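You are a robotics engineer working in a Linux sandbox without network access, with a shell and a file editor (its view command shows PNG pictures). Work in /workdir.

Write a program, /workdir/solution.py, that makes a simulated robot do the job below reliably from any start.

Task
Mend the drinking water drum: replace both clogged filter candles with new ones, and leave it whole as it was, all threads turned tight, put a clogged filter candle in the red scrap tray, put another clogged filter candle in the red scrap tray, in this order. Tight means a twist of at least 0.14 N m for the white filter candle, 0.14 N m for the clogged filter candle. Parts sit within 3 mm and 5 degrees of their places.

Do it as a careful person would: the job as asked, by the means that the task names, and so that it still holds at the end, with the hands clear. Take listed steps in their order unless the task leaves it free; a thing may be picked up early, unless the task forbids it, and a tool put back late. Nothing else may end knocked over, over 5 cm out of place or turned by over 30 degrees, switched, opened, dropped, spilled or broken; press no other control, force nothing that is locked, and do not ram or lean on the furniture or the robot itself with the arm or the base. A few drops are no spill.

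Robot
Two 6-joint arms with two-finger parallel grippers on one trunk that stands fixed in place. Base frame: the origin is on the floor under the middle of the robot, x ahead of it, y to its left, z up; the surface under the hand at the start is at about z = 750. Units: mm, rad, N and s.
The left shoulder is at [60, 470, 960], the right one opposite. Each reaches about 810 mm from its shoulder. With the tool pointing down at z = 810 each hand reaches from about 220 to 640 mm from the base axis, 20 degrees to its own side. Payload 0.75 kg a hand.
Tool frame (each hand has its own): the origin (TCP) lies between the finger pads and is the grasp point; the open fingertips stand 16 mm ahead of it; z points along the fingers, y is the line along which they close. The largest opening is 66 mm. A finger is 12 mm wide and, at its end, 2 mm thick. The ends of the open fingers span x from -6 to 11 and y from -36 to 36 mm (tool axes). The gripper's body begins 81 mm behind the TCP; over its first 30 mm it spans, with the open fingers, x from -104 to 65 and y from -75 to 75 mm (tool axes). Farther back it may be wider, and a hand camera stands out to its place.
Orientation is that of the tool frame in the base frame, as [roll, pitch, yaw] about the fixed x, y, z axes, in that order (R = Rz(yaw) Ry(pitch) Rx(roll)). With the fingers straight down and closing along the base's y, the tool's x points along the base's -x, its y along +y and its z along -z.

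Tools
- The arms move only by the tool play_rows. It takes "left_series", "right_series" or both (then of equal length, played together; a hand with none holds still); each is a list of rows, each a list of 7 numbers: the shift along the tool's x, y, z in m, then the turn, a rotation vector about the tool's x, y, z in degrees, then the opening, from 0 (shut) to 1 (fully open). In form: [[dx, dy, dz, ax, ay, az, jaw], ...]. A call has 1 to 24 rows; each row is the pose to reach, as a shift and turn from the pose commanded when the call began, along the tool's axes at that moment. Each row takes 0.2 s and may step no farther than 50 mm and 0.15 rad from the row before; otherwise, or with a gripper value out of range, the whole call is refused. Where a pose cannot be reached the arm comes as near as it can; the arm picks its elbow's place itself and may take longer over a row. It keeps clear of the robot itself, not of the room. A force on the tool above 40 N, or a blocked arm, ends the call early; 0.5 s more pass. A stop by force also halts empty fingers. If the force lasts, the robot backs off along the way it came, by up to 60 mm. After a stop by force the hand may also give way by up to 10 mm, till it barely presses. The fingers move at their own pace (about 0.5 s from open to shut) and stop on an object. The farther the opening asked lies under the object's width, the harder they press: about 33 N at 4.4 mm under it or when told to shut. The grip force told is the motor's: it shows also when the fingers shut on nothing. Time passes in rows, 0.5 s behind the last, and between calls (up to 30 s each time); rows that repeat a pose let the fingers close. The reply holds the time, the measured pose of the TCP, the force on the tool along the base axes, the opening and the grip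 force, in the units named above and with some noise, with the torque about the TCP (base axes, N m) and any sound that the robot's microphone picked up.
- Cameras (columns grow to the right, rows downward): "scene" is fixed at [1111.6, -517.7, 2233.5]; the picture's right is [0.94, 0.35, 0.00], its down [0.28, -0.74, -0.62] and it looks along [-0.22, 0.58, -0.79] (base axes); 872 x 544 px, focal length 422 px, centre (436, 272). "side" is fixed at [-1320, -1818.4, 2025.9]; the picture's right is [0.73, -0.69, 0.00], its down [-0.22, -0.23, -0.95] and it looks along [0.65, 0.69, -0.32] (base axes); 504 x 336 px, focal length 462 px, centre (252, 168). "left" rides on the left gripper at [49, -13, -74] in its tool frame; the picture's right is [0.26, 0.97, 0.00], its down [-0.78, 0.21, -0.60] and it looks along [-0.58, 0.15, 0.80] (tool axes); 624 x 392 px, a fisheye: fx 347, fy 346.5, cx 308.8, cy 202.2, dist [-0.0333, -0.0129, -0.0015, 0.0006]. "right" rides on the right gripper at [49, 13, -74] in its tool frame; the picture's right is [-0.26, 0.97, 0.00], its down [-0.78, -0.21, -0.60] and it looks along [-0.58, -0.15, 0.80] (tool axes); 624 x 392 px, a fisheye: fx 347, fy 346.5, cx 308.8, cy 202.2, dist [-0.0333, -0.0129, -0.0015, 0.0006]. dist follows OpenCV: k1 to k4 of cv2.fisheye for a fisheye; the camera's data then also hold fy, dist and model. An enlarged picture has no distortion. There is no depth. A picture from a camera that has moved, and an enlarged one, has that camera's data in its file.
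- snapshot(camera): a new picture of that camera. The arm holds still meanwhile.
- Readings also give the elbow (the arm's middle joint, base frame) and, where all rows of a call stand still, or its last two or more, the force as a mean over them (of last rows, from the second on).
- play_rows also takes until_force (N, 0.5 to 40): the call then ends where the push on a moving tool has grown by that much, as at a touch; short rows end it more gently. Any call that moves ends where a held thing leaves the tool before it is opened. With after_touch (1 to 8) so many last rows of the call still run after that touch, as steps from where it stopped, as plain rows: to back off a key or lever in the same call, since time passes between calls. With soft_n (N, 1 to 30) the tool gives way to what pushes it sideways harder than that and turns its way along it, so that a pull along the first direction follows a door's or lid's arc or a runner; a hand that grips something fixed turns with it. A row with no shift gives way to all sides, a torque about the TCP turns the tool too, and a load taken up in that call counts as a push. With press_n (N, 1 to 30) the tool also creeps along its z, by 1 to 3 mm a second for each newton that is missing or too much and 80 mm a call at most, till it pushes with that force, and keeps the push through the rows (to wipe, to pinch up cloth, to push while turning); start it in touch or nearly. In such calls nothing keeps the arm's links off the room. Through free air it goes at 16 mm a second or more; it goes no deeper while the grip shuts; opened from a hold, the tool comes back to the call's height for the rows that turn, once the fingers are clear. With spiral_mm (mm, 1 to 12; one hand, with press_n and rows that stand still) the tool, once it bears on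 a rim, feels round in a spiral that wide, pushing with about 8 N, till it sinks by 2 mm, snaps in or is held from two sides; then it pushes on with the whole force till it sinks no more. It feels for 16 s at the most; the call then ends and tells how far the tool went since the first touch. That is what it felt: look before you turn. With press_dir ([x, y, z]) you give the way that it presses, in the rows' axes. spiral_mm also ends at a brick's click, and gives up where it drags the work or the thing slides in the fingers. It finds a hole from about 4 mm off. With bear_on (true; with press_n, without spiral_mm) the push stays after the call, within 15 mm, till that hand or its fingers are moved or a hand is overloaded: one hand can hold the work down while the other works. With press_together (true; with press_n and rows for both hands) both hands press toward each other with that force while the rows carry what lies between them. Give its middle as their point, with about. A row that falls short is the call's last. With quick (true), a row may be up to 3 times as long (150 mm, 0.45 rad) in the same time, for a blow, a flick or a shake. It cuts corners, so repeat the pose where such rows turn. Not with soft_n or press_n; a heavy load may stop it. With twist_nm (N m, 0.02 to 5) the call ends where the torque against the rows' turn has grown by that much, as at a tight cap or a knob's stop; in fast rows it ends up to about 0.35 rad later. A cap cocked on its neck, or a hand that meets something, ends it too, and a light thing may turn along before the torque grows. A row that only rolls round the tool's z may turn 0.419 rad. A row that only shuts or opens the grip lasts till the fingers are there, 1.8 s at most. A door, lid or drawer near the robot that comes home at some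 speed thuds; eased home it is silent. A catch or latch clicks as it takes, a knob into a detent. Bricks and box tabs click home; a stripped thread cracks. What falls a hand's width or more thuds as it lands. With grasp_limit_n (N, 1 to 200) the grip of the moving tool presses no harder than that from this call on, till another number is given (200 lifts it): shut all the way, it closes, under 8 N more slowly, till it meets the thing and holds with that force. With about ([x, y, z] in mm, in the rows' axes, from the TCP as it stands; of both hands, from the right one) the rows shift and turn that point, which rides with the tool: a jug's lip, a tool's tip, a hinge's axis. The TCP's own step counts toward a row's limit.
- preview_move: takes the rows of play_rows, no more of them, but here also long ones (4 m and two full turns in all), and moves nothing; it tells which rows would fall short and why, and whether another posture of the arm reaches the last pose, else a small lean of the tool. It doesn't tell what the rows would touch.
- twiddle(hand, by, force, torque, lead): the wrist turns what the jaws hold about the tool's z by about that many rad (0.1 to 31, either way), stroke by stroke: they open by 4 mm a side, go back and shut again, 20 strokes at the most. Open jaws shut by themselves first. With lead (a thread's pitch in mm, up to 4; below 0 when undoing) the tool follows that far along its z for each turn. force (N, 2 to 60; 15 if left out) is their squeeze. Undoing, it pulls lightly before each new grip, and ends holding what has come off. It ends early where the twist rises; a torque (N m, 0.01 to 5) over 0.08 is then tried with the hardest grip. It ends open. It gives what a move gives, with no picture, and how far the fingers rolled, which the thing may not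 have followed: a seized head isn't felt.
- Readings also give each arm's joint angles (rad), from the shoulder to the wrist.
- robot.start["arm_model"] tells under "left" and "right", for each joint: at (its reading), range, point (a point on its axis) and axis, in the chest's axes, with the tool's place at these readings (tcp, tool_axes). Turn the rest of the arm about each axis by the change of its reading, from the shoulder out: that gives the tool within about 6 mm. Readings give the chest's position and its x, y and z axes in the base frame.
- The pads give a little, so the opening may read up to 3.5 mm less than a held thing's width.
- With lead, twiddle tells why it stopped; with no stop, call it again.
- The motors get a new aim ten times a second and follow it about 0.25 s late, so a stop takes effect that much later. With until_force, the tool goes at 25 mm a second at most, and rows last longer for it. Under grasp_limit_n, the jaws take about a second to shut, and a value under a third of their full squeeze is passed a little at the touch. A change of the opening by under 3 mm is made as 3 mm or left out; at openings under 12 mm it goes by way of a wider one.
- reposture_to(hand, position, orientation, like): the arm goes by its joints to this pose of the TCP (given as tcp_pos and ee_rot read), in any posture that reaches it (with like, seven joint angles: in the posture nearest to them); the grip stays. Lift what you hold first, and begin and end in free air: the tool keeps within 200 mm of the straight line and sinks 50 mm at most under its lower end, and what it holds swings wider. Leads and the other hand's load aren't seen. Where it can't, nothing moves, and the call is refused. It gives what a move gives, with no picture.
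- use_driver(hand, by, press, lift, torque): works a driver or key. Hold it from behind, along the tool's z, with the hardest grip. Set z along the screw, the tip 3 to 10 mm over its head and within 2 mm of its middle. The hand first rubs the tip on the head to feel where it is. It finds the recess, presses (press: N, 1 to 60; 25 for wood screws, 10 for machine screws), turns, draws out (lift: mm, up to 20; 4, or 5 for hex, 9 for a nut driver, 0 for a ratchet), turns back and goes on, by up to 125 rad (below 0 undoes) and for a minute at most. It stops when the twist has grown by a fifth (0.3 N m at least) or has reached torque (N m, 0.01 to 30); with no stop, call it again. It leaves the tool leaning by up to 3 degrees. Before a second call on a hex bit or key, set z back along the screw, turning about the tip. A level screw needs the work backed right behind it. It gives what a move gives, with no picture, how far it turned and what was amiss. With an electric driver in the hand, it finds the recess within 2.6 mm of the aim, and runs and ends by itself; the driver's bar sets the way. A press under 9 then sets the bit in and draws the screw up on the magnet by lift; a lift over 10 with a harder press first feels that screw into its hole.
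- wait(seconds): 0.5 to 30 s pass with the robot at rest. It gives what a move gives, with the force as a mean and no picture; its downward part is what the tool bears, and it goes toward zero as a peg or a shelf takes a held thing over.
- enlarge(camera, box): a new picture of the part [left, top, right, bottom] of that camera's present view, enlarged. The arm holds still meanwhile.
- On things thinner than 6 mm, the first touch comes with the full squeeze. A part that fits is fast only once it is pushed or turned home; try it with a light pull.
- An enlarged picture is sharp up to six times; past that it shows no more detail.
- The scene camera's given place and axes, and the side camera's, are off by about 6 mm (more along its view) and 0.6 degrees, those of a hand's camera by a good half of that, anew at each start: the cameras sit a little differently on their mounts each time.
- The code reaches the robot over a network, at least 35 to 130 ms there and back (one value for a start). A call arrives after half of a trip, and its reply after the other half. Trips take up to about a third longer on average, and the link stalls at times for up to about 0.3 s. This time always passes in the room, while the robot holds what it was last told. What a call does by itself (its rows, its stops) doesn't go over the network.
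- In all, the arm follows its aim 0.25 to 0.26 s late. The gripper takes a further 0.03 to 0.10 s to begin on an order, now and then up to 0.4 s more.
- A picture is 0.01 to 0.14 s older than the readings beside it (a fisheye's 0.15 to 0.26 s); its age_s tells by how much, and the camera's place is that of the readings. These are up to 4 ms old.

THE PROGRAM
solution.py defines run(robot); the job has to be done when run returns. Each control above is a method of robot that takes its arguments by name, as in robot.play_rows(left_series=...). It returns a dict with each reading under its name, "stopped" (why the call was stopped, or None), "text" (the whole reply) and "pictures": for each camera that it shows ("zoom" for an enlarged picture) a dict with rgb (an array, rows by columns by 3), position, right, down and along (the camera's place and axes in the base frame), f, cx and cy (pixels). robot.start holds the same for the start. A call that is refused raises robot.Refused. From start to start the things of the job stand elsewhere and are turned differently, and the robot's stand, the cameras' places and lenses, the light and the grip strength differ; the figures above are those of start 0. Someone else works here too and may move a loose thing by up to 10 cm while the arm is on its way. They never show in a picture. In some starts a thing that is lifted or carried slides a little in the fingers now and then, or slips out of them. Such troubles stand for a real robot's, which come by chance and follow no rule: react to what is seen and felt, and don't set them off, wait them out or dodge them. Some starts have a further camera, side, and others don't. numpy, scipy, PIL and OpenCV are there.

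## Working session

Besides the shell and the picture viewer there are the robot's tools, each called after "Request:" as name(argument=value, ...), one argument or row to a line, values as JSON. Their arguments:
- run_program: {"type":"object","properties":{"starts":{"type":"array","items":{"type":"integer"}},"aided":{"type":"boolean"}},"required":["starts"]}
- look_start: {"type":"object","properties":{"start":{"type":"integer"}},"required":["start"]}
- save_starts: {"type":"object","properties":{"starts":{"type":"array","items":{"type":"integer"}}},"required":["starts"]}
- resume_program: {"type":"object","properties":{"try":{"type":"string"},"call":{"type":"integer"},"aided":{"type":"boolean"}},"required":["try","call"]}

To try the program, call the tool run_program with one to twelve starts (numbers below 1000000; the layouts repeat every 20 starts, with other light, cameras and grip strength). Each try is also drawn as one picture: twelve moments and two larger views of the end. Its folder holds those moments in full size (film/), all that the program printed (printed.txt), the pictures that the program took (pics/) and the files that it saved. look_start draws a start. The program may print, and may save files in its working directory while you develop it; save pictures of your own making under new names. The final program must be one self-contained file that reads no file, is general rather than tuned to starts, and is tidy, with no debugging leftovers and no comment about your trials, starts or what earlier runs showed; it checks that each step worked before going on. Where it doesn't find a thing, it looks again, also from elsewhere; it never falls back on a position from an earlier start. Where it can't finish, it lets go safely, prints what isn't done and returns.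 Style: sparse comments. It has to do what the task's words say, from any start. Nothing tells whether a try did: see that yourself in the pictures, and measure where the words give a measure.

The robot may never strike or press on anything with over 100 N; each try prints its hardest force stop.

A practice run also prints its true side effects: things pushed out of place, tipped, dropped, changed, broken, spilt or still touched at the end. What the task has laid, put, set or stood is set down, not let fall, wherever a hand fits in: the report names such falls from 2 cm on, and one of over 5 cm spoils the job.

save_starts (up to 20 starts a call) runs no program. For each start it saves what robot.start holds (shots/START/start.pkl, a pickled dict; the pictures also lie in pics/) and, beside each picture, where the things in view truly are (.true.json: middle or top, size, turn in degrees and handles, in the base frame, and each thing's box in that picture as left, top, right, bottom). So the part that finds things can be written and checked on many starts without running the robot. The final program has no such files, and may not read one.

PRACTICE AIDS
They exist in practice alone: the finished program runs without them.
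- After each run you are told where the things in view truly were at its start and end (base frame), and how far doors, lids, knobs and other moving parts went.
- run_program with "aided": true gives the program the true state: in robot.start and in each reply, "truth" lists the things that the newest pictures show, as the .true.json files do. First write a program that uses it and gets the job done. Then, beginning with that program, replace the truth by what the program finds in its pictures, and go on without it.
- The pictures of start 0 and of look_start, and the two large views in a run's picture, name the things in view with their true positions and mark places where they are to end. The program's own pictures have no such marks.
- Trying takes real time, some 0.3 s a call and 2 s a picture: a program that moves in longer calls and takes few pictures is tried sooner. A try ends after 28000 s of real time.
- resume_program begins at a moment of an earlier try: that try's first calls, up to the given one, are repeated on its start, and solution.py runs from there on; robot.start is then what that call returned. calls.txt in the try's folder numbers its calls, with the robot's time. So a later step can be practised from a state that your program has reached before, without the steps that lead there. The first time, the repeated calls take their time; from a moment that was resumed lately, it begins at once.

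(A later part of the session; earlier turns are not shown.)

```bash
cd /workdir && cat src/survey.py src/main.py src/dev.py
```

```text
def calibrate(arms, fits):
    """Finds the arms' errors and the places of standing things that agree best with the pictures.

    Returns how badly each fit agrees with them.
    """
    things = list(dict.fromkeys(fit.thing for fit in fits))
    views = list(dict.fromkeys(fit.view for fit in fits))
    standing, weights = loose(100, 0.1, 0.7, 20), []
    for fit in fits:
        lever = np.eye(6)
        lever[:3, 3:] = np.cross(np.eye(3), apply(fit.T, fit.thing.MIDDLE) - fit.view.eye).T
        noise = lever @ loose(1.2, 0.2)
        values, vectors = np.linalg.eigh(fit.information @ np.linalg.inv(np.eye(6) + noise @ noise.T @ fit.information))
        weights.append(np.sqrt(np.maximum(values, 0))[:, None] * vectors.T)
    seen = [inv(fit.view.T) @ fit.T @ pose(fit.thing.MIDDLE) for fit in fits]

    def unpack(x):
        places = {t: nudged(t.resting(), standing @ d) for t, d in zip(things, x[30:].reshape(-1, 6))}
        return dict(zip(arms, x[:30].reshape(2, 15) * Arm.ERROR)), places

    def misfits(x):
        errors, places = unpack(x)
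        back = {view: view.T @ inv(view.arm.camera(view.joints, errors[view.arm])) for view in views}
        return np.array([w @ gap(f.view.T @ T, back[f.view] @ places[f.thing] @ pose(f.thing.MIDDLE))
                         for f, T, w in zip(fits, seen, weights)])

    x = np.r_[np.ravel([arm.error / Arm.ERROR for arm in arms]), np.zeros(6 * len(things))]
    for tolerance in (1e4, 300, 100, 30, 15):
        r = misfits(x)
        J = np.array([(misfits(x + 1e-3 * e) - r).ravel() * 1e3 for e in np.eye(len(x))])
        trust = np.repeat(1 / (1 + np.sum(r ** 2, axis=1) / tolerance), 6)
        x = x - np.linalg.solve(J * trust @ J.T + np.eye(len(x)), J * trust @ r.ravel() + x)
    r = np.sum(misfits(x) ** 2, axis=1)
    errors, places = unpack(x)
    for arm in arms:
        arm.correct(errors[arm])
    for thing in things:
        thing.T = places[thing]
    return r


class Bench(Room):
    """The things of the job, and the ways to find them and keep them in sight."""

    HELD = loose(3, 2.5)

    def __init__(self, robot):
        super().__init__(robot)
        self.new, self.clogged = ([Candle(new), Candle(new)] for new in (True, False))
        self.lid = Lid(pose((self.left.chain.shoulder[0] + 400, 250, BOARD + 150)))
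        self.tray = Tray(pose((self.right.chain.shoulder[0] + 400, -250, BOARD)))
        self.drum = Drum(np.eye(4), self.clogged)
        self.things = [self.lid, self.tray, self.drum, *self.new]
        self.board, self.calibrated = np.eye(4), False

    def track(self, view, thing, spread=None):
        """Brings a thing's pose up to date with a view; tells whether it was seen."""
        arm = self.holder(thing)
        if spread is None:
            spread = self.HELD if arm else thing.SPREAD
        fit = view.track(thing, thing.T if arm else thing.resting(), spread)
        if arm and not fit.sure:
            slides = itertools.product(range(-24, 25, 8), range(-24, 25, 8), rad(range(-30, 31, 10)))
            fit = view.find(thing, [arm.T @ pose((x, 0, z), rot(a * Y)) @ arm.hold for x, z, a in slides], 0) or fit
        if fit.sure:
            thing.T = fit.T
            if arm:
                arm.hold = inv(arm.T) @ fit.T
        return fit.sure

    def see(self, arm, *things, spread=None):
        view = arm.look()
        for thing in things:
            if not self.track(view, thing, spread):
                thing.lost = not self.holder(thing)
                raise Trouble(f'the {thing.name} was not seen at its place')

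    def look_at(self, arm, thing, distance, aside=(0, 0, 0), swing=0.0):
        point, options = thing.middle + aside, []
        for lean, turn, roll in itertools.product((0.15, 0.4, 0.65, 0.9), (0, -0.5, 0.5), (0, -1, 1)):
            T = arm.aim(point, distance, downward(arm.azimuth(point) + swing + turn, lean, roll))
            if arm.solve(T) is not None:
                options.append((lean + 0.3 * abs(turn) + 0.2 * abs(roll) + 4 * arm.hidden(thing, T), [T]))
        self.go(arm, self.choose(arm, options, least=30)[0])
        return arm.look()

    def seek(self, thing, view=None, distance=330):
        """Searches a view for a thing, then looks for it from more and more places, with either empty hand."""
        spots = [((0, 0, 0), 0), ((0, 0, 0), 0.9)] + [(200 * heading(a), 0) for a in rad([90, -90, 0, 180])]
        arms = sorted((arm for arm in self.arms if not arm.held), key=lambda arm: norm(thing.p - arm.chain.shoulder))
        fit = view and view.find(thing, thing.guesses(view))
        for arm, (aside, swing) in itertools.product(arms, spots):
            if fit:
                break
            self.park(self.other(arm))
            with contextlib.suppress(OutOfReach):
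                view = self.look_at(arm, thing, distance + 70 * any(aside), aside, swing)
                fit = view.find(thing, thing.guesses(view))
        if not fit:
            raise Trouble(f'the {thing.name} cannot be found')
        thing.T, thing.lost = fit.T, False
        if self.calibrated:
            self.track(fit.view, thing)
        return fit

    def viewpoints(self, arm, point, count=6):
        """Postures that look at a point and differ as much as they can."""
        postures = []
        for _ in range(4000):
            distance, lean, azimuth, roll = self.dice.uniform((230, 0, -np.pi, -np.pi), (330, 0.8, np.pi, np.pi))
            T = arm.aim(point, distance, downward(azimuth, lean, roll))
            q = arm.solve(T, 0.15)
            if q is not None and q[4] > 0.4 and abs(q[3]) < 1.6 and arm.chain.stretch(T) > 15:
                postures += [q] * int(self.gaps(arm, [q]).min() > 60)
            if len(postures) >= 80:
                break
        chosen = postures[:1]
        while len(chosen) < min(count, len(postures)):
            chosen.append(max(postures, key=lambda q: min(norm((q - c) * [2, 2, 2, 1, 1.5, 0.6]) for c in chosen)))
        return sorted(chosen, key=lambda q: q[5])

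    def lay_out(self):
        """Places the board by its candle holder, with the leaflet that stands on it."""
        self.new.sort(key=lambda candle: candle.p[1])
        a, b = (candle.middle for candle in self.new)
        self.board = pose((*(a + b)[:2] / 2, BOARD), rot((bearing(b - a) - np.pi / 2) * Z))
        self.furniture = [Block(self.board, (-35, -80, 0), (35, 80, 16)),
                          Block(self.board @ pose((314, 0, 0), rot(rad(30) * Y)), (0, 74, -200), (200, 494, 305))]
        self.drum.T = pose((*self.lid.p[:2], BOARD), self.board[:3, :3] @ rot(np.pi / 2 * Z))

    def survey(self):
        """Finds the things, and learns the arms' errors from views of them."""
        for thing in self.things:
            thing.lost = True
        fits = [self.seek(self.lid, distance=400), self.seek(self.tray, distance=400)]
        for candle in self.new:
            candle.T = Candle.at(self.tray.middle - 100 * X, 0, 0)
            fits.append(self.seek(candle, fits[-1].view, 400))
        for candle in self.new:
            candle.T = Candle.at((*candle.middle[:2], BOARD + 71), 0, 0)
        self.lay_out()
        views = list(dict.fromkeys(fit.view for fit in fits))
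        for arm, near, far, point in ((self.right, self.tray, self.lid, self.tray.middle - 40 * X),
                                      (self.left, self.lid, self.tray, self.lid.middle)):
            self.park(self.other(arm))
            shots = []
            for q in self.viewpoints(arm, point):
                self.go(arm, q)
                shots.append((arm.look(), near))
            with contextlib.suppress(OutOfReach):
                shots.append((self.look_at(arm, far, 400), far))
            views += [view for view, _ in shots]
            fits += filter(None, (view.find(t, [shifted(t.resting(), h * Z) for h in (-15, 0, 15)], 80) for view, t in shots))
        for _ in range(2):
            calibrate(self.arms, fits)
            for view in views:
                view.T = view.arm.camera(view.joints, view.arm.error)
            fits = [view.match(t, t.T, loose(3, 0.7)) for view in views for t in (self.lid, self.tray, *self.new)]
            fits = [fit for fit in fits if fit.sure]
        agreeing = [fit for fit, misfit in zip(fits, calibrate(self.arms, fits)) if misfit < 30]
        for arm in self.arms:
            if len({fit.view for fit in agreeing if fit.view.arm is arm}) < 6:
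                raise Trouble(f'the views of the {arm.side} hand do not agree')
        self.lay_out()
        self.calibrated = True


def run(robot):
    job = Job(robot)
    steps = [('find the things', job.survey), ('take the lid off', job.open_drum), ('find the sockets', job.find_sockets)]
    for k, which in enumerate(('far', 'near')):
        steps += [(f'unscrew the {which} clogged candle', job.take_out, k),
                  ('lay it aside', job.lay_aside, job.clogged[k]),
                  (f'screw a new candle tight into the {which} socket', job.fit, k)]
    steps += [('put the lid back', job.close_drum),
              ('put a clogged candle in the tray', job.scrap, job.clogged[1]),
              ('put the other one in the tray', job.scrap, job.clogged[0]),
              ('take the hands clear', job.clear)]
    for k, (_, *step) in enumerate(steps):
        if not job.attempt(*step):
            job.let_go()
            print('Not done:', '; '.join(name for name, *_ in steps[k:]))
            return
    print('Done.')


import pickle, time, os, sys, traceback, copy
np.set_printoptions(precision=2,suppress=True,linewidth=200)
LOG=[]; OUT=open(os.environ.get('DEVLOG','log.txt'),'w'); DEV=dict(job=None,truth=[],t=0); EVENTS=[]
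def say(*a):
    print(*a,file=OUT,flush=True)
def tag(t):
    j=DEV['job']
    return t.name.split()[0]+str((j.new if t.new else j.clogged).index(t)) if isinstance(t,Candle) else t.name.split()[-1]
def state():
    j=DEV['job']
    if not j: return {}
    return dict(arms={a.side:dict(q=a.q.copy(),raw=a.raw.copy(),slack=a.slack.copy(),command=a.command.copy(),error=a.error.copy(),hold=a.hold,held=a.held and tag(a.held),width=a.width,jaw=a.jaw,lag=a.lag.copy()) for a in j.arms},
        things={tag(t):(t.T.copy(),t.lost) for t in j.things},sockets=[c and (tag(c),c.undone) for c in j.drum.candles])
class Spy:
    def __init__(s,r): s.r=r; s.start=r.start; s.Refused=r.Refused; s.n=0
    def __getattr__(s,name):
        def call(**kw):
            who=[f.name for f in traceback.extract_stack()[-12:-1] if f.name not in('play','follow','sweep','<genexpr>','wrapped','attempt','run','plain_run','<module>','_attempt')]
            try: r=getattr(s.r,name)(**kw)
            except s.Refused as e:
                say('REFUSED',name,e); raise
            s.n+=1; DEV['t']=r.get('t',DEV['t'])
            LOG.append(dict(n=s.n,name=name,kw=kw,r=r,who=who,**state()))
            side=kw.get('hand') or ('left' if 'left_series' in kw else 'right' if 'right_series' in kw else None)
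            if side and side+'_tcp_pos' in r:
                extra=[l for l in r['text'].split('\n') if not l.startswith(('t:','left_','right_','chest','left joints','right joints'))]
                say(f"#{s.n} t{DEV['t']} {'.'.join(who[-2:])} {side[0]}",len(kw.get(side+'_series',[])),r[side+'_tcp_pos'],'q',np.array(r[side+'_joint angles'])[[0,1,3,4,5,6]],'F',r[side+'_force'],'tw',round(float(np.dot(r[side+'_ft_torque'],Rotation.from_euler('xyz',r[side+'_ee_rot']).as_matrix()[:,2])),2),'w',r[side+'_gripper_width'],*extra)
            else:
                DEV['truth']=r.get('truth',[])
                say(f"#{s.n} SNAP",kw.get('camera','')[:1],'.'.join(who[-3:-1]),*[f"{o['name'][:4] if o['name']!='filter drum' else 'DRUM'}{[int(v) for v in o['centre']]}y{int(o['yaw'])}t{o['tilt']}".replace(' ','') for o in DEV['truth'] if 'centre' in o and 'board' not in o['name']])
            return r
        return call
def versus(t,T):
    name,z={Lid:('drum lid',21.2),Drum:('filter drum',79),Tray:('red scrap tray',27)}.get(type(t)) or ('white filter candle' if t.new else 'clogged filter candle',63.5)
    c=apply(T,z*Z); o=[np.array(o['centre']) for o in DEV['truth'] if o['name']==name]
    tilt=np.degrees(np.arccos(min(1,abs(T[2,2]))))
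    return f"{c.round(1)} tilt {tilt:.1f}"+(f" yaw {np.degrees(bearing(T[:3,0])):.1f}" if type(t) in(Drum,Tray) else '')+(f" err {(c-min(o,key=lambda p:norm(p-c))).round(1)}" if o else '')
def wrap(cls,name,after):
    f=getattr(cls,name)
    def wrapped(*a,**k):
        r=f(*a,**k); after(r,*a,**k); return r
    setattr(cls,name,wrapped)
def _tracked(fit,view,t,T,spread):
    EVENTS.append(dict(n=len(LOG),kind='track',tag=tag(t),prior=T,spread=spread,T=fit.T,support=fit.support,cam=view.T))
    say('     track',tag(t),f'{fit.support:.2f}/{len(fit.hits)}',versus(t,fit.T),'moved',(apply(fit.T,t.MIDDLE)-apply(T,t.MIDDLE)).round(1),'' if fit.sure else 'UNSURE')
def _found(fit,view,t,*a):
    EVENTS.append(dict(n=len(LOG),kind='find',tag=tag(t),T=fit and fit.T,support=fit and fit.support,cam=view.T))
    say('     find',tag(t),fit and f'{fit.support:.2f}/{len(fit.hits)} '+versus(t,fit.T))
wrap(View,'track',_tracked); wrap(View,'find',_found)
wrap(Job,'__init__',lambda r,s,robot:DEV.update(job=s))
wrap(Job,'gauge',lambda r,*a:say('     gauge',np.round(r,1)))
wrap(Job,'turn',lambda r,s,c,*a,**k:say('     turn',r,'undone',round(s.drum.candles[c].undone,2)))
wrap(Job,'snug',lambda r,s,c:say('     snug',r,'undone',round(s.drum.candles[c].undone,2)))
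wrap(Job,'lid_lean',lambda r,*a:say('     lean',np.degrees(r[:2]).round(1)))
wrap(Job,'choose',lambda r,s,a,*b,**k:say('     plan',r[0].round(2),r[1][-1][:3,3].round(),r[1][-1][:3,2].round(2)))
wrap(Job,'survey',lambda r,s:[say('   ERR',np.degrees(a.error[:6]),a.error[6:9],np.degrees(a.error[9:12]),a.error[12:]) for a in s.arms]+[say('   AT',tag(t),t.middle.round(1)) for t in s.things])
_cal=calibrate
def calibrate(arms,fits):
    r=_cal(arms,fits); say('     calibrate',len(fits),'median',np.median(r).round(1),'bad',int((r>30).sum())); return r
_att=Job.attempt
def _attempt(s,step,*a):
    def logged(*a):
        say(f"== {step.__name__} {[tag(v) if isinstance(v,Thing) else v for v in a]} try {s.failures} t{DEV['t']}")
        try: step(*a)
        except Trouble as e:
            say('!! TROUBLE',e,[f.name for f in traceback.extract_tb(e.__traceback__)][1:]); DEV['troubles']=DEV.get('troubles',0)+1
            if DEV['troubles']>DEV.get('most',9): raise RuntimeError('too many troubles')
            raise
    return _att(s,logged,*a)
Job.attempt=_attempt
plain_run=run
def run(robot):
    t0=time.time()
    try: plain_run(Spy(robot))
    except Exception:
        say(traceback.format_exc()); print(traceback.format_exc()[-300:])
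    finally:
        say('END t',DEV['t'],'real',round(time.time()-t0),'cpu',round(time.process_time()))
        if 'DEVLOG' not in os.environ: pickle.dump((robot.start,LOG,EVENTS),open('log.pkl','wb'))
```

```bash
cd /workdir && sed -n 1,260p src/job.py
```

```text
class Hands(Bench):
    """Taking, passing and laying down. The left hand takes a candle by its top, the right one by its side."""

    AJAR = 0.87
    TOP = pose(23 * Z)
    SIDES = [(cost, pose(68 * Z, rot(rad(slant) * Y))) for cost, slant in ((0, 72), (0.3, 84), (0.8, 60))]

    @staticmethod
    def approach(grasp, far=75, near=45):
        return [backed(grasp, far), backed(grasp, near), grasp]

    def close_on(self, arm, thing, q, poses):
        """Closes in on a thing with a look from each of two poses, and shuts the fingers at the third."""
        far, near, grasp = (inv(thing.T) @ T for T in poses[:3])
        if arm.jaw < 1:
            arm.grip(1.0)
        self.go(arm, q)
        self.see(arm, thing)
        if norm(gap(arm.T, thing.T @ far)[:3]) > 12:
            arm.move(thing.T @ far)
        for _ in range(3):
            if norm(gap(arm.T, thing.T @ near)[:3]) < 4.5:
                break
            arm.move(thing.T @ near, step=15, within=3)
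            self.see(arm, thing)
        arm.move(thing.T @ grasp, step=10, within=1.5)
        arm.grip(0.0)
        if abs(arm.width - thing.GRIP) > 5:
            raise Trouble(f'the {arm.side} hand has no proper grip')

    def hold(self, arm, thing):
        if isinstance(thing, Candle):
            toward = thing.T[:3, :2].T @ (arm.T[:3, 0] + arm.T[:3, 2])
            thing.T = thing.T @ pose(R=rot(bearing(toward) * Z))
        arm.held, arm.hold = thing, inv(arm.T) @ thing.T

    def release(self, arm, jaws=(AJAR,), distance=70):
        """Opens the fingers, by stages if need be, and draws them back."""
        arm.press(0)
        self.placed()
        arm.held = None
        for jaw in jaws:
            arm.grip(max(jaw, arm.jaw))
        ways = (backed(arm.T, d) for d in np.linspace(distance, 42, 3))
        clear = [T for T in ways if arm.chain.stretch(T) > 3 and arm.line(T, 25)]
        if clear:
            arm.move(clear[0], step=10)

    def lower(self, arm, place, within=2.5):
        arm.move(shifted(place @ inv(arm.hold), 14 * Z), step=15, within=within)
        arm.move(shifted(place @ inv(arm.hold), -4 * Z), step=4, touch=True)

    def pick_up(self, arm, candle, cramped=False):
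        """Takes a candle by its side; where it is cramped, also off its middle and with a finger wedged in."""
        grips, options = self.SIDES, []
        if cramped:
            grips = [(0, pose((0, y, depth), rot(rad(slant) * Y)) @ pose(-3 * Z))
                     for y, depth, slant in itertools.product((-8, 0, 8), (45, 68), (60, 75, 90, 105))]
        for spin, (cost, grip) in itertools.product(rad(np.arange(0, 360, 8)), grips):
            grasp = candle.T @ pose(R=rot(spin * Z)) @ grip
            if abs(grasp[2, 1]) < 0.55 and grasp[2, 2] < 0.1:
                options.append((cost + 3 * abs(grasp[2, 1]), self.approach(grasp) + [shifted(grasp, 60 * Z)]))
        plan = self.choose(arm, options, [candle], -9 if cramped else -3)
        self.park(self.other(arm))
        self.close_on(arm, candle, *plan)
        self.hold(arm, candle)
        arm.move(shifted(arm.T, 60 * Z), step=10)

    def hand_over(self, giver, taker):
        candle, best = giver.held, (np.inf, None, None)
        grips = [(0, self.TOP)] if taker is self.left else self.SIDES[2:]
        self.track(giver.look(), candle)
        places = itertools.product((110, 150, 200), (15, 55), (170, 210, 250, 290), (30, 45), (-60, -85))
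        for z, x, y, lean, azimuth in places:
            T = Candle.at(apply(self.board, (x, y, z)), rad(azimuth), rad(lean))
            offered, cost = T @ inv(giver.hold), z / 80 + self.whim()
            if cost < best[0]:
                extra, q = self.rate(giver, [offered, backed(offered, 70)], [taker])
                cost += extra
            if cost < best[0]:
                cost += min(c + self.rate(taker, self.approach(T @ grip), [giver])[0] for c, grip in grips)
                best = min(best, (cost, q, offered), key=lambda b: b[0])
        if best[1] is None:
            raise OutOfReach('the hands cannot meet')
        self.park(taker)
        self.go(giver, best[1])
        giver.press(0)
        self.track(giver.look(), candle)
        options = [(cost, self.approach(candle.T @ grip)) for cost, grip in grips]
        self.close_on(taker, candle, *self.choose(taker, options, [giver]))
        self.placed()
        self.hold(taker, candle)
        giver.held = None
        self.release(giver)
        self.park(giver)

    def fetch(self, arm, candle):
        """Gets a loose candle into a hand, wherever it is."""
        if candle.lost:
            self.seek(candle)
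        for cramped, picker in itertools.product((False, True), (self.right, self.left)):
            if not self.holder(candle):
                with contextlib.suppress(OutOfReach):
                    self.pick_up(picker, candle, cramped)
        if not self.holder(candle):
            raise OutOfReach(f'neither hand can take the {candle.name}')
        if self.left.held and self.left.hold[2, 2] < 0.8:
            self.lay(self.left, self.lane())
            self.pick_up(self.right, candle)
        if arm.held is not candle:
            self.hand_over(self.other(arm), arm)

    def lane(self):
        """Places for a lying candle between tray and drum, with their costs; the first leaves room for a second."""
        taken = any(isinstance(t, Candle) and not t.new and not self.holder(t) for t in self.things)
        places = []
        for x, y, turn in itertools.product(range(-5, 151, 15), range(150, 321, 15), (0, -0.35, -0.7, 0.35)):
            p = apply(self.board, (x, y, 25))
            cost = norm((x - 80, y - 190)) / 50 if taken else norm((x - 70, y - 300)) / 25 + max(245 - y, 0) / 6
            places.append((cost + abs(turn), Candle.at(p, self.right.azimuth(p) + turn, np.pi / 2)))
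        return places

    def lay(self, arm, places, tray=None):
        """Lays the held candle at the best of some (cost, pose), on the board or in a tray."""
        candle, options = arm.held, []
        self.track(arm.look(), candle)
        for (cost, place), spin in itertools.product(places, (0, -0.25, 0.25)):
            if np.min(self.distances(apply(place, candle.BALLS[:, :3])) - candle.BALLS[:, 3]) > 8:
                T = place @ pose(R=rot(spin * Z)) @ inv(arm.hold)
                options.append((cost + 2 * abs(spin), [shifted(T, 85 * Z), T, backed(T, 70)]))
        q, poses = self.choose(arm, options)
        place = poses[1] @ arm.hold
        self.go(arm, q)
        self.track(arm.look(), candle)
        if tray:
            place = inv(tray.resting()) @ place
            self.see(arm, tray)
            place = tray.resting() @ place
        self.lower(arm, place)
        self.release(arm, (0.78, 0.78, self.AJAR if tray else 1.0))
        candle.T = place
        self.see(arm, candle)


class Job(Hands):
    ROLL, TIGHT = 2.95, 0.39
    TURNED = loose(5, 0.5, 1.5, 6)

    def __init__(self, robot):
        super().__init__(robot)
        self.closed, self.home = None, None

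    def carry_lid(self, places):
        """Takes the lid by its knob, brings it over the best of some (cost, pose), and returns that pose."""
        arm, lid, options = self.left, self.lid, []

        def high(T, grip):
            return shifted(T, (BOARD + self.drum.HEIGHT + 25 - T[2, 3]) * Z) @ grip

        if arm.held:
            self.placed()
            grips = [(0, inv(arm.hold))]
        else:
            lid.T, grips = lid.resting(), []
            knob = apply(lid.T, 37 * Z)
            for lean, swing in itertools.product((16, 24, 32, 40), (0, -0.25, 0.25)):
                grasp = backed(pose(knob, downward(arm.azimuth(knob) + swing, rad(lean))), 9)
                grips.append((abs(lean - 24) / 20 + abs(swing), inv(lid.T) @ grasp))
        for (cost, place), (extra, grip) in itertools.product(places, grips):
            taking = [] if arm.held else self.approach(lid.T @ grip, 75, 35)
            options.append((cost + extra, taking + [high(lid.T, grip), high(place, grip), place @ grip]))
        q, poses = self.choose(arm, options, [lid])
        place = poses[-1] @ (arm.hold if arm.held else inv(poses[2]) @ lid.T)
        if not arm.held:
            self.close_on(arm, lid, q, poses)
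            self.hold(arm, lid)
        arm.move(high(lid.T, inv(arm.hold)), step=15)
        self.see(arm, lid)
        arm.move(high(place, inv(arm.hold)))
        self.see(arm, lid)
        return place

    def open_drum(self):
        arm, lid = self.left, self.lid
        if lid.lost:
            self.seek(lid)
        if arm.held or lid.p[2] > BOARD + 75:
            if self.home is None and not arm.held:
                self.drum.T = pose((*lid.middle[:2], BOARD), self.drum.T[:3, :3])
            places = []
            for x, y in itertools.product(range(30, 391, 20), range(230, 671, 20)):
                place = pose(apply(self.board, (x, y, 0)), lid.resting()[:3, :3])
                column = np.vstack([apply(place, lid.BALLS[:, :3] + z * Z) for z in (0, 40, 150)])
                away = norm(place[:3, 3] - self.drum.p)
                if 248 < away < 300 and self.distances(column, [lid]).min() > 28:
                    places.append((away / 30 + 3 * (y < 450), place))
            place = self.carry_lid(places)
            self.lower(arm, place)
            self.release(arm)
            lid.T = place
            self.see(arm, lid)

    def find_sockets(self):
        """Sees how the drum is turned; socket 0 becomes the farther one."""
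        drum = self.drum
        self.seek(drum, distance=260)
        if drum.T[:3, 0] @ (drum.p - self.left.chain.shoulder) > 0:
            drum.T = drum.T @ pose(R=rot(np.pi * Z))
        self.closed = inv(drum.resting()) @ pose((*drum.resting()[:2, 3], self.lid.LEVELS[1]), self.lid.resting()[:3, :3])
        self.home = drum.resting()[:3, 3]

    def find_drum(self):
        """Seeks the drum anew; where someone has moved it, that is its place from now on."""
        if self.left.held:
            self.hand_over(self.left, self.right)
        before = self.drum.resting()
        self.seek(self.drum, distance=260)
        self.home = self.home + gap(before, self.drum.resting())[:3]

    def slide(self, shift):
        """Slides the drum over the board by one of its candles."""
        arm, drum, options = self.left, self.drum, []
        if arm.held:
            self.hand_over(arm, self.right)
        for (candle, seat), lean in itertools.product(drum.parts(), rad([0, 12, 24])):
            p = apply(drum.T @ seat, self.TOP[:3, 3])
            grasp = pose(p, downward(arm.azimuth(p), lean))
            options.append((3 * lean + 20 * (candle.undone > 1), self.approach(grasp) + [shifted(grasp, shift)]))
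        self.close_on(arm, drum, *self.choose(arm, options))
        arm.move(shifted(arm.T, shift), step=4, within=2.5)
        drum.T = shifted(drum.T, shift)
        self.release(arm)
        self.see(arm, drum, spread=self.TURNED)

    def bring_near(self, k):
        """Keeps the drum as near to its place as the reach for a socket allows."""
        arm, drum = self.left, self.drum
        if drum.lost:
            self.find_drum()
        above, back = shifted(drum.resting() @ drum.seat(k) @ self.TOP, 45 * Z), self.home - drum.resting()[:3, 3]
        lack = 18 - arm.chain.stretch(shifted(above, back))
        shift = back - 1.05 * lack * (lack > 4) * heading(arm.azimuth(above[:3, 3]))
        if arm.chain.stretch(above) < 9 or norm(shift) > 22:
            self.slide(shift)

    def way_in(self, k, grip, heights, rolls):
        """Plans the way down to a socket by two heights, leaning about the candle's tip where the arm is short."""
        arm, drum, options = self.left, self.drum, []
        drum.T = drum.resting()
        tip = apply(drum.T @ drum.seat(k), Candle.LENGTH * Z)

        def tool(height, roll, lean=0.0):
            axes = downward(arm.azimuth(tip), lean, -roll - arm.offset[5])
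            return backed(pose(tip + height * Z, axes), Candle.LENGTH) @ grip

        for roll in rolls:
            cost = sum(4 * arm.hidden(drum, tool(height, roll)) for height in heights)
            options += [(cost + 2 * lean, [tool(heights[0], roll, lean), tool(heights[1], roll), tool(0, roll)])
```

```bash
cd /workdir && sed -n 260,490p src/job.py
```

```text
            options += [(cost + 2 * lean, [tool(heights[0], roll, lean), tool(heights[1], roll), tool(0, roll)])
                        for lean in rad([0, 6, 12, 18, 24])]
        return self.choose(arm, options)

    def grip_socket(self, k, way):
        """Sees to it that the hand grips a socket's candle, with room for the wrist to roll one way."""
        arm, height = self.left, 80
        if arm.jaw == 0:
            if way * arm.raw[5] < self.ROLL - 0.4:
                return
            self.release(arm, distance=46)
            arm.roll(-way * self.ROLL)
            height = 44
        self.bring_near(k)
        self.close_on(arm, self.drum, *self.way_in(k, self.TOP, (height, 44), [-way * self.ROLL]))

    def turn(self, k, angle, force=0, **options):
        """Unscrews a socket's candle by an angle, stroke by stroke; tells whether no twist stopped it."""
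        arm, candle = self.left, self.drum.candles[k]
        way, goal = np.sign(angle), candle.undone + angle
        while way * (goal - candle.undone) > 0.08:
            self.grip_socket(k, way)
            if force:
                arm.press(force)
            before = arm.raw[5]
            ran = arm.roll(np.clip(arm.command[5] + goal - candle.undone, -self.ROLL, self.ROLL), touch=True, **options)
            candle.undone += arm.raw[5] - before
            if not ran or abs(arm.raw[5] - arm.command[5]) > 0.06:
                return False
        return True

    def loosen(self, k):
        """Breaks a thread's hold while leaning on it, so that the drum does not turn along."""
        arm, drum = self.left, self.drum
        self.grip_socket(k, 1)
        for force in (14, 22, 28):
            before, roll, undone = drum.T, arm.command[5], drum.candles[k].undone
            self.turn(k, 0.22, force, step=0.06)
            self.see(arm, drum, spread=self.TURNED)
            if abs(gap(before, drum.T)[5]) < 0.1:
                return self.turn(k, 1.3, force, step=0.15)
            arm.roll(roll, step=0.06, touch=True)
            drum.T, drum.candles[k].undone = before, undone
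        raise Trouble('the drum turns along with the candle')

    def detach(self, k):
        candle = self.drum.candles[k]
        candle.T, candle.lost = self.drum.T @ self.drum.seat(k), False
        self.drum.candles[k] = None
        self.things.append(candle)

    def attach(self, k, candle):
        self.left.held, self.drum.candles[k] = None, candle
        self.things.remove(candle)

    def gauge(self, k, candle):
        """How far a candle's tip is beside and above its seat."""
        tip = apply(inv(self.drum.T @ self.drum.seat(k)) @ candle.T, candle.LENGTH * Z)
        return norm(tip[:2]), candle.LENGTH - tip[2]

    def take_out(self, k):
        arm, drum, candle = self.left, self.drum, self.drum.candles[k]
        if not candle:
            return
        if candle.undone < 1 or candle.new:
            self.loosen(k)
        if not self.turn(k, max(candle.THREAD + 3.3 - candle.undone, 5)):
            raise Trouble(f'the {candle.name} does not turn')
        self.detach(k)
        self.hold(arm, candle)
        arm.move(shifted(arm.T, 15 * Z), step=5, within=3)
        if not self.track(arm.look(), drum) or norm(gap(drum.T, drum.resting()) * [0, 0, 1, 120, 120, 0]) > 5:
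            arm.move(shifted(arm.T, -15 * Z), step=5, touch=True)
            self.attach(k, candle)
            raise Trouble(f'the {candle.name} is not free of its thread')
        arm.move(self.way_in(k, inv(arm.hold), (155, 22), [arm.raw[5]])[1][0], step=15)

    def lay_aside(self, candle):
        self.fetch(self.right, candle)
        self.lay(self.right, self.lane())

    def put_in(self, k):
        """Stands a new candle in a socket."""
        arm, drum, candle = self.left, self.drum, self.new[k]
        self.bring_near(k)
        self.fetch(arm, candle)
        self.see(arm, candle)
        q, poses = self.way_in(k, inv(arm.hold), (155, 22), np.linspace(-1, 2.6, 10))
        above, hover = (inv(drum.T) @ T @ arm.hold for T in poses[:2])
        self.go(arm, q)
        self.see(arm, drum, candle)
        arm.move(drum.T @ above @ inv(arm.hold), within=8)
        for _ in range(6):
            for within in (2.5, 1.0, 1.0, 1.0):
                arm.move(drum.T @ hover @ inv(arm.hold), 12, within, point=apply(arm.hold, candle.LENGTH * Z))
                self.see(arm, drum, candle)
                if self.gauge(k, candle)[0] < 1.4:
                    break
            arm.move(shifted(drum.T @ hover @ inv(arm.hold), -19 * Z), step=4, touch=True)
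            self.see(arm, drum, candle)
            beside, rise = self.gauge(k, candle)
            if beside < 3 and rise < 8.4:
                self.attach(k, candle)
                candle.undone = candle.THREAD
                if norm(apply(arm.hold, candle.LENGTH * Z)[:2]) > 4:
                    self.release(arm)
                return
        arm.move(poses[0], step=15)
        raise Trouble('the new candle does not find its socket')

    def snug(self, k):
        """Turns a candle on in small steps; tells whether the twist has come up to tight."""
        arm, drum, first, twists = self.left, self.drum, self.drum.T, [0]
        while drum.candles[k].undone > -4:
            self.grip_socket(k, -1)
            arm.press(14)
            for _ in range(10):
                step = 0.035 if twists[-1] < 0.2 else 0.01 * (twists[-1] < self.TIGHT)
                arm.roll(arm.command[5] - step)
                drum.candles[k].undone -= step
                twists.append(-arm.twist)
                if min(twists[-2:]) > self.TIGHT:
                    return True
            self.see(arm, drum, spread=self.TURNED)
            if gap(first, drum.T)[5] < -0.12:
                if np.median(twists[-5:]) < self.TIGHT - 0.08:
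                    raise Trouble('the drum turns along with the candle')
                return True
        return False

    def fit(self, k):
        """Puts a new candle in and screws it tight; one that does not go home comes out again."""
        arm, drum, candle = self.left, self.drum, self.new[k]
        if candle not in drum.candles:
            self.put_in(k)
        if candle.undone > 1:
            self.turn(k, 0.9 - candle.undone, 6, twist_nm=0.2)
        tight = self.snug(k)
        arm.roll(arm.raw[5])
        self.release(arm)
        self.see(arm, drum, spread=self.TURNED)
        self.detach(k)
        home = self.gauge(k, candle)[1] < 3.5 if self.track(arm.look(), candle) else candle.undone < 3
        self.attach(k, candle)
        if not (tight and home):
            self.take_out(k)
            raise Trouble('the new candle does not come tight on its seat')
        candle.undone = 0.0

    def lid_lean(self):
        """Looks which way the lid leans: toward its low side."""
        self.see(self.left, self.lid, spread=self.HELD)
        return self.lid.T[:3, 2] * (1, 1, 0)

    def close_drum(self):
        arm, lid, drum = self.left, self.lid, self.drum
        self.open_drum()
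        self.find_drum()
        if norm(self.home - drum.resting()[:3, 3]) > 25:
            self.slide(self.home - drum.resting()[:3, 3])
        place = self.carry_lid([(0, drum.resting() @ self.closed)])
        for _ in range(6):
            self.lower(arm, place, within=0.8)
            lean = self.lid_lean()
            if norm(lean) < rad(1.2):
                break
            place = shifted(place, 1.8 * unit(lean))
        if norm(lean) < rad(3) and lid.p[2] < lid.LEVELS[1] + 6:
            self.release(arm)
        if arm.held or norm(self.lid_lean()) > rad(1.3) or lid.p[2] > lid.LEVELS[1] + 3:
            raise Trouble('the lid does not sit in the drum')
        self.park(arm)

    def in_tray(self, candle):
        inside = abs(apply(inv(self.tray.resting()), candle.middle)) < [*(self.tray.HALF - 15), 48]
        return inside.all() and not self.holder(candle)

    def scrap(self, candle):
        tray = self.tray
        self.seek(tray, distance=260)
        if candle.lost:
            self.seek(candle)
        if not self.in_tray(candle):
            self.fetch(self.right, candle)
            spots = itertools.product((-4, 4), (-51, -43, -35, 0, 35, 43, 51), (0, np.pi), (0, -0.2, 0.2))
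            self.lay(self.right, [(abs(abs(y) - 43) / 12 + abs(turn),
                                   tray.resting() @ Candle.at((x, y, tray.FLOOR + 25), end + turn, np.pi / 2))
                                  for x, y, end, turn in spots], tray)
        if not self.in_tray(candle):
            raise Trouble('the clogged candle does not lie in the tray')

    def clear(self):
        for arm in self.arms:
            self.park(arm)

    def recover(self):
        """Frees the empty hands, and lifts what the others hold."""
        for arm in self.arms:
            with contextlib.suppress(Trouble):
                if arm.held:
                    arm.move(shifted(arm.T, 15 * Z), step=8)
                elif arm.jaw == 0 or self.gaps(arm, [arm.q]).min() < 15:
                    self.release(arm)

    def attempt(self, step, *arguments):
        for self.failures in range(5):
            try:
                step(*arguments)
                return True
            except Trouble as trouble:
                print(f'Trouble: {trouble}.')
                self.recover()
        return False

    def let_go(self):
        for arm in self.arms:
            if arm.held is self.lid:
                self.attempt(self.open_drum)
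            elif arm.held:
                self.attempt(self.lay_aside, arm.held)
        for arm in self.arms:
            with contextlib.suppress(Trouble):
                if arm.held:
                    centres, radii = arm.balls(arm.q)
                    arm.move(shifted(arm.T, (BOARD - np.min(centres[:, 2] - radii)) * Z), step=5, touch=True)
                    self.release(arm)
        self.attempt(self.clear)
```

```bash
cd /workdir && cat w/fake.py && cat w/r.py && cat w/t.sh w/l.sh; ls runs
```

```text
# kinematic stand-in with made-up vision: python fake.py START [slip_at_call]; log in w/fake_START.txt
import pickle,numpy as np,json,glob,sys,os
n=int(sys.argv[1]); os.environ['DEVLOG']=f'/workdir/w/fake_{n}.txt'
exec(open('/workdir/solution.py').read())
opt=dict(a.split('=') for a in sys.argv[2:])
class Fake:
    class Refused(Exception): pass
    def __init__(s):
        s.start=pickle.load(open(f'/workdir/shots/{n}/start.pkl','rb')); s.t=0; s.n=0
        D=[o for f in glob.glob(f'/workdir/shots/{n}/pics/*scene.true.json') for o in json.load(open(f))['things'] if o['name']=='drum lid'][0]['centre']; D=np.r_[D[:2],759.]
        s.W=dict(lid=pose(D+150*Z),drum=pose(D,rot(np.pi/2*Z)),tray=pose(D+[43,-485,0]),new0=pose(D+[-95,-535,131],downward(0)),new1=pose(D+[-95,-445,131],downward(0)))
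        s.sock={'clogged0':[0,0.],'clogged1':[1,0.]}; s.sync()
        s.c={k:Chain(s.start,k) for k in ('left','right')}; s.q={k:np.array(s.start[k+'_joint angles'])[s.c[k].live] for k in s.c}; s.w=dict(left=66,right=66); s.h={}; s.tw=0; s.least=(99,)
    def sync(s):
        for c,(k,u) in s.sock.items(): s.W[c]=s.W['drum']@pose((100*k-50,0,153.5+min(u,8*np.pi)/2/np.pi*1.75),downward(0))
    def reply(s,stopped=None):
        s.n+=1
        if str(s.n) in opt:
            what=opt[str(s.n)].split(',')
            if what[0]=='slip':
                for k,(c,_) in list(s.h.items()):
                    if c not in s.sock:
                        p=s.W[c][:3,3]; del s.h[k]; s.w[k]=0; s.W[c]=pose((p[0],p[1],759)) if c=='lid' else Candle.at((p[0]+float(what[1]),p[1]+float(what[2]),784),float(what[3]),np.pi/2); say('FAKE slip',c)
            else: s.W[what[0]]=shifted(s.W[what[0]],[float(what[1]),float(what[2]),0]); s.sync(); say('FAKE moved',what)
        r=dict(stopped=stopped,text='',t=round(s.t,1),truth=[],pictures={})
        for k in s.c:
            q=np.zeros(7); q[s.c[k].live]=s.q[k]
            r.update({k+'_joint angles':list(q),k+'_tcp_pos':list(s.c[k].fk(s.q[k])[:3,3].round(1).tolist()),k+'_ee_rot':Rotation.from_matrix(s.c[k].fk(s.q[k])[:3,:3]).as_euler('xyz'),k+'_force':[0,0,0],k+'_ft_torque':[0,0,s.tw],k+'_gripper_width':s.w[k]})
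        return r
    def to(s,k,q):
        q0=s.q[k]; s.q[k]=q; T=s.c[k].fk(q); s.tw=0
        j=DEV['job']; a=j.arms[k=='right']; g=j.gaps(a,[q+a.offset],[] if j.calibrated else j.furniture).min()
        if g<-7: say('FAKE close',k,round(g))
        if k in s.h:
            c,H=s.h[k]
            if c in s.sock:
                kk,u=s.sock[c]; d=(T@H)[:3,3]-s.W[c][:3,3]
                if u>8*np.pi and d[2]>6: del s.sock[c]
                else:
                    if abs(q-q0)[:5].max()<1e-4:
                        s.sock[c][1]=max(0,u+q[5]-q0[5])
                        if s.sock[c][1]==0: s.tw=.45
                    elif norm(d[:2])>3.9: s.W['drum']=shifted(s.W['drum'],d*[1,1,0])
                    s.sync(); return
            s.W[c]=T@H
            if c=='lid':
                floor=909 if norm((s.W[c]-s.W['drum'])[:2,3])<100 else 759; s.W[c][2,3]=max(s.W[c][2,3],floor)
            elif c[:3]=='new':
                for kk in (0,1):
                    d=apply(inv(s.W['drum'])@s.W[c],127*Z)-[100*kk-50,0,26.5]
                    if norm(d[:2])<3 and d[2]<7: s.sock[c]=[kk,8*np.pi]; s.sync(); s.h[k]=c,inv(T)@s.W[c]
    def play_rows(s,left_series=None,right_series=None,**kw):
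        k='left' if left_series else 'right'; rows=left_series or right_series; T0=s.c[k].fk(s.q[k]); last=np.eye(4); assert len(rows)<=24; s.t+=0.6
        for r in rows:
            D=pose(np.array(r[:3])*1000,rot(np.radians(r[3:6]))); d=gap(last,D); last=D; s.t+=.2
            assert norm(d[:3])<=50 and norm(d[3:])<=(0.419 if norm(d[:5])<1e-6 else 0.15),d
            s.to(k,s.c[k].ik(T0@D))
            if s.tw and 'twist_nm' in kw: return s.reply('twist')
        jaw=rows[-1][6]; T=s.c[k].fk(s.q[k])
        if jaw>.5: s.w[k]=66*jaw; s.h.pop(k,None)
        elif s.w[k]>50:
            s.w[k]=0
            for c,W in s.W.items():
                p=apply(inv(W),T[:3,3])
                if c=='lid' and norm(p-37*Z)<15 or c[-1] in '01' and norm(p[:2])<9 and 10<p[2]<100: s.h[k]=c,inv(T)@W; s.w[k]=31 if c=='lid' else 45
        return s.reply()
    def reposture_to(s,hand,position,orientation,like):
        q=np.array(like)[s.c[hand].live]; s.t+=0.8+abs(q-s.q[hand]).max()/1.4
        for v in np.linspace(s.q[hand],q,6)[1:]: s.to(hand,v)
        return s.reply()
    def snapshot(s,camera):
        p=dict(s.start['pictures'][camera]); c=s.c[camera]
        T=s.c[camera].fk(s.q[camera])@inv(c.fk(np.array(s.start[camera+'_joint angles'])[c.live]))@camera_pose(p)
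        p.update(position=T[:3,3],right=T[:3,0],down=T[:3,1],along=T[:3,2]); return dict(s.reply(),pictures={camera:p})
F=Fake(); DEV['most']=int(opt.get('most',9))
def match(v,t,T,spread):
    W=F.W[tag(t)]
    if isinstance(t,(Lid,Candle)): W=W@pose(R=rot(bearing(W[:3,:2].T@T[:3,0])*Z))
    P,S,tints=v.outline(t,W); d=gap(T@pose(t.MIDDLE),W@pose(t.MIDDLE))
    if len(P)<20 or abs(d/np.diag(spread)).max()>5: return Fit(v,t,T)
    N=S/np.sum(S**2,1,keepdims=True); J=np.c_[N,np.cross(P-apply(W,t.MIDDLE),N)]
    if isinstance(t,(Lid,Candle)): pass
    return Fit(v,t,W,J.T@J*.3,np.full(len(P),.8),tints)
View.match=match; View.scan=lambda v,t,g,radius=40:[F.W[tag(t)] if isinstance(t,(Candle,Drum)) else pose(F.W[tag(t)][:3,3],t.resting()[:3,:3])]; View.blobs=lambda *a:[]
Candle.admits=lambda s,f:f.share(BLUE)>.3; Candle.has_colour=lambda *a:True
_init=Arm.__init__
def init(s,*a): _init(s,*a); s.lag*=0
Arm.__init__=init; Arm.SLACK=Arm.SLACK*0; Arm.STIFFNESS=1e5
run(F)
print(n,'t',round(F.t),'calls',F.n,F.sock,{k:apply(inv(F.W['drum' if k=='lid' else 'tray'])@F.W[k],60*Z).round().tolist() for k in ('lid','clogged0','clogged1')})
# helpers for full runs (3-tuple logs)
import pickle,sys,os,glob,json,time
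os.environ['DEVLOG']='/dev/null'
from lib import grid
src=''.join(open(f'/workdir/src/{f}.py').read() for f in 'kin things vision arm room survey job'.split()); exec(src)
np.set_printoptions(precision=2,suppress=True,linewidth=200)
class Run:
    def __init__(s,name):
        s.name=name; s.start,s.LOG,s.EV=pickle.load(open(f'/workdir/runs/{name}/log.pkl','rb'))
        class Rb: start=s.start
        s.Rb=Rb; s.job=j=Job(Rb)
        s.T=dict(lid=j.lid,tray=j.tray,drum=j.drum,**{f'new{k}':j.new[k] for k in (0,1)},**{f'clogged{k}':j.clogged[k] for k in (0,1)})
    def state(s,n):
        "job as it was when call n was made"
        e=s.LOG[n-1]; j=s.job
        j.things=[s.T[k] for k in e['things']]
        for k,(T,lost) in e['things'].items(): s.T[k].T,s.T[k].lost=T.copy(),lost
        j.drum.candles=[c and s.T[c[0]] for c in e['sockets']]
        for c in e['sockets']:
            if c: s.T[c[0]].undone=c[1]
        for a in j.arms:
            st=e['arms'][a.side]; a.raw,a.slack,a.width,a.command,a.hold,a.jaw=st['raw'],st['slack'],st['width'],st['command'],st['hold'],st['jaw']; a.correct(st['error']); a.held=st['held'] and s.T[st['held']]
        return e
    def view(s,n):
        e=s.state(n); a=s.job.arms[e['kw']['camera']=='right']; s.Rb.snapshot=lambda camera:e['r']
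        v=a.look(); v.n=n; v.truth=e['r'].get('truth',[]); return v
def show(v,fits,sc=1,txt=''):
    im=v.lens['rgb'].copy(); im[v.open==0]=(im[v.open==0]*0.7+[0,0,50]).astype(np.uint8)
    im=cv2.resize(im,None,fx=sc,fy=sc,interpolation=cv2.INTER_CUBIC if sc>1 else cv2.INTER_AREA)
    for f in fits:
        P,S,t=v.outline(f.thing,f.T)
        if not len(P): continue
        cl,pl=v.edges(P,S,t,6); H=(cl*np.exp(-pl**2/2)).max(1)
        for u,h in zip(v.pixels(P),H): cv2.circle(im,tuple(np.rint(((u+.5)*sc-.5)*16).astype(int)),int(16*max(1.2,sc*.9)),(0,255,0) if h>.4 else (255,0,255),-1,cv2.LINE_AA,4)
    cv2.putText(im,f"{getattr(v,'n','')} "+' '.join(f'{f.support:.2f}' for f in fits)+txt,(5,18),0,0.55,(255,255,0),2); return im
#!/bin/bash
# t.sh RUN before : context of troubles
grep -v "SNAP" ../runs/$1/log.txt | sed 's/stops so far: [0-9]*, the hardest at [0-9]* N//' | cut -c1-${3:-200} | grep -B${2:-6} "TROUBLE"
#!/bin/bash
# l.sh RUN from to : log between calls
awk -v a=$2 -v b=$3 '/^#/{n=substr($1,2)+0} n>=a && n<=b' ../runs/$1/log.txt | sed 's/stops so far: [0-9]*, the hardest at [0-9]* N//' | cut -c1-${4:-220}
002_start6
003_start0
004_start2
004_start8
005_start2
005_start8
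006_start8
007_start8
008_start8
009_start6
010_start8
011_start2
011_start8
012_start0
012_start1
012_start10
012_start11
012_start12
012_start19
012_start2
012_start4
012_start5
012_start7
012_start8
012_start9
013_start0
013_start1
013_start10
013_start19
013_start2
013_start8
014_start20
014_start21
014_start22
014_start25
014_start26
014_start27
014_start30
014_start31
014_start32
014_start39
```

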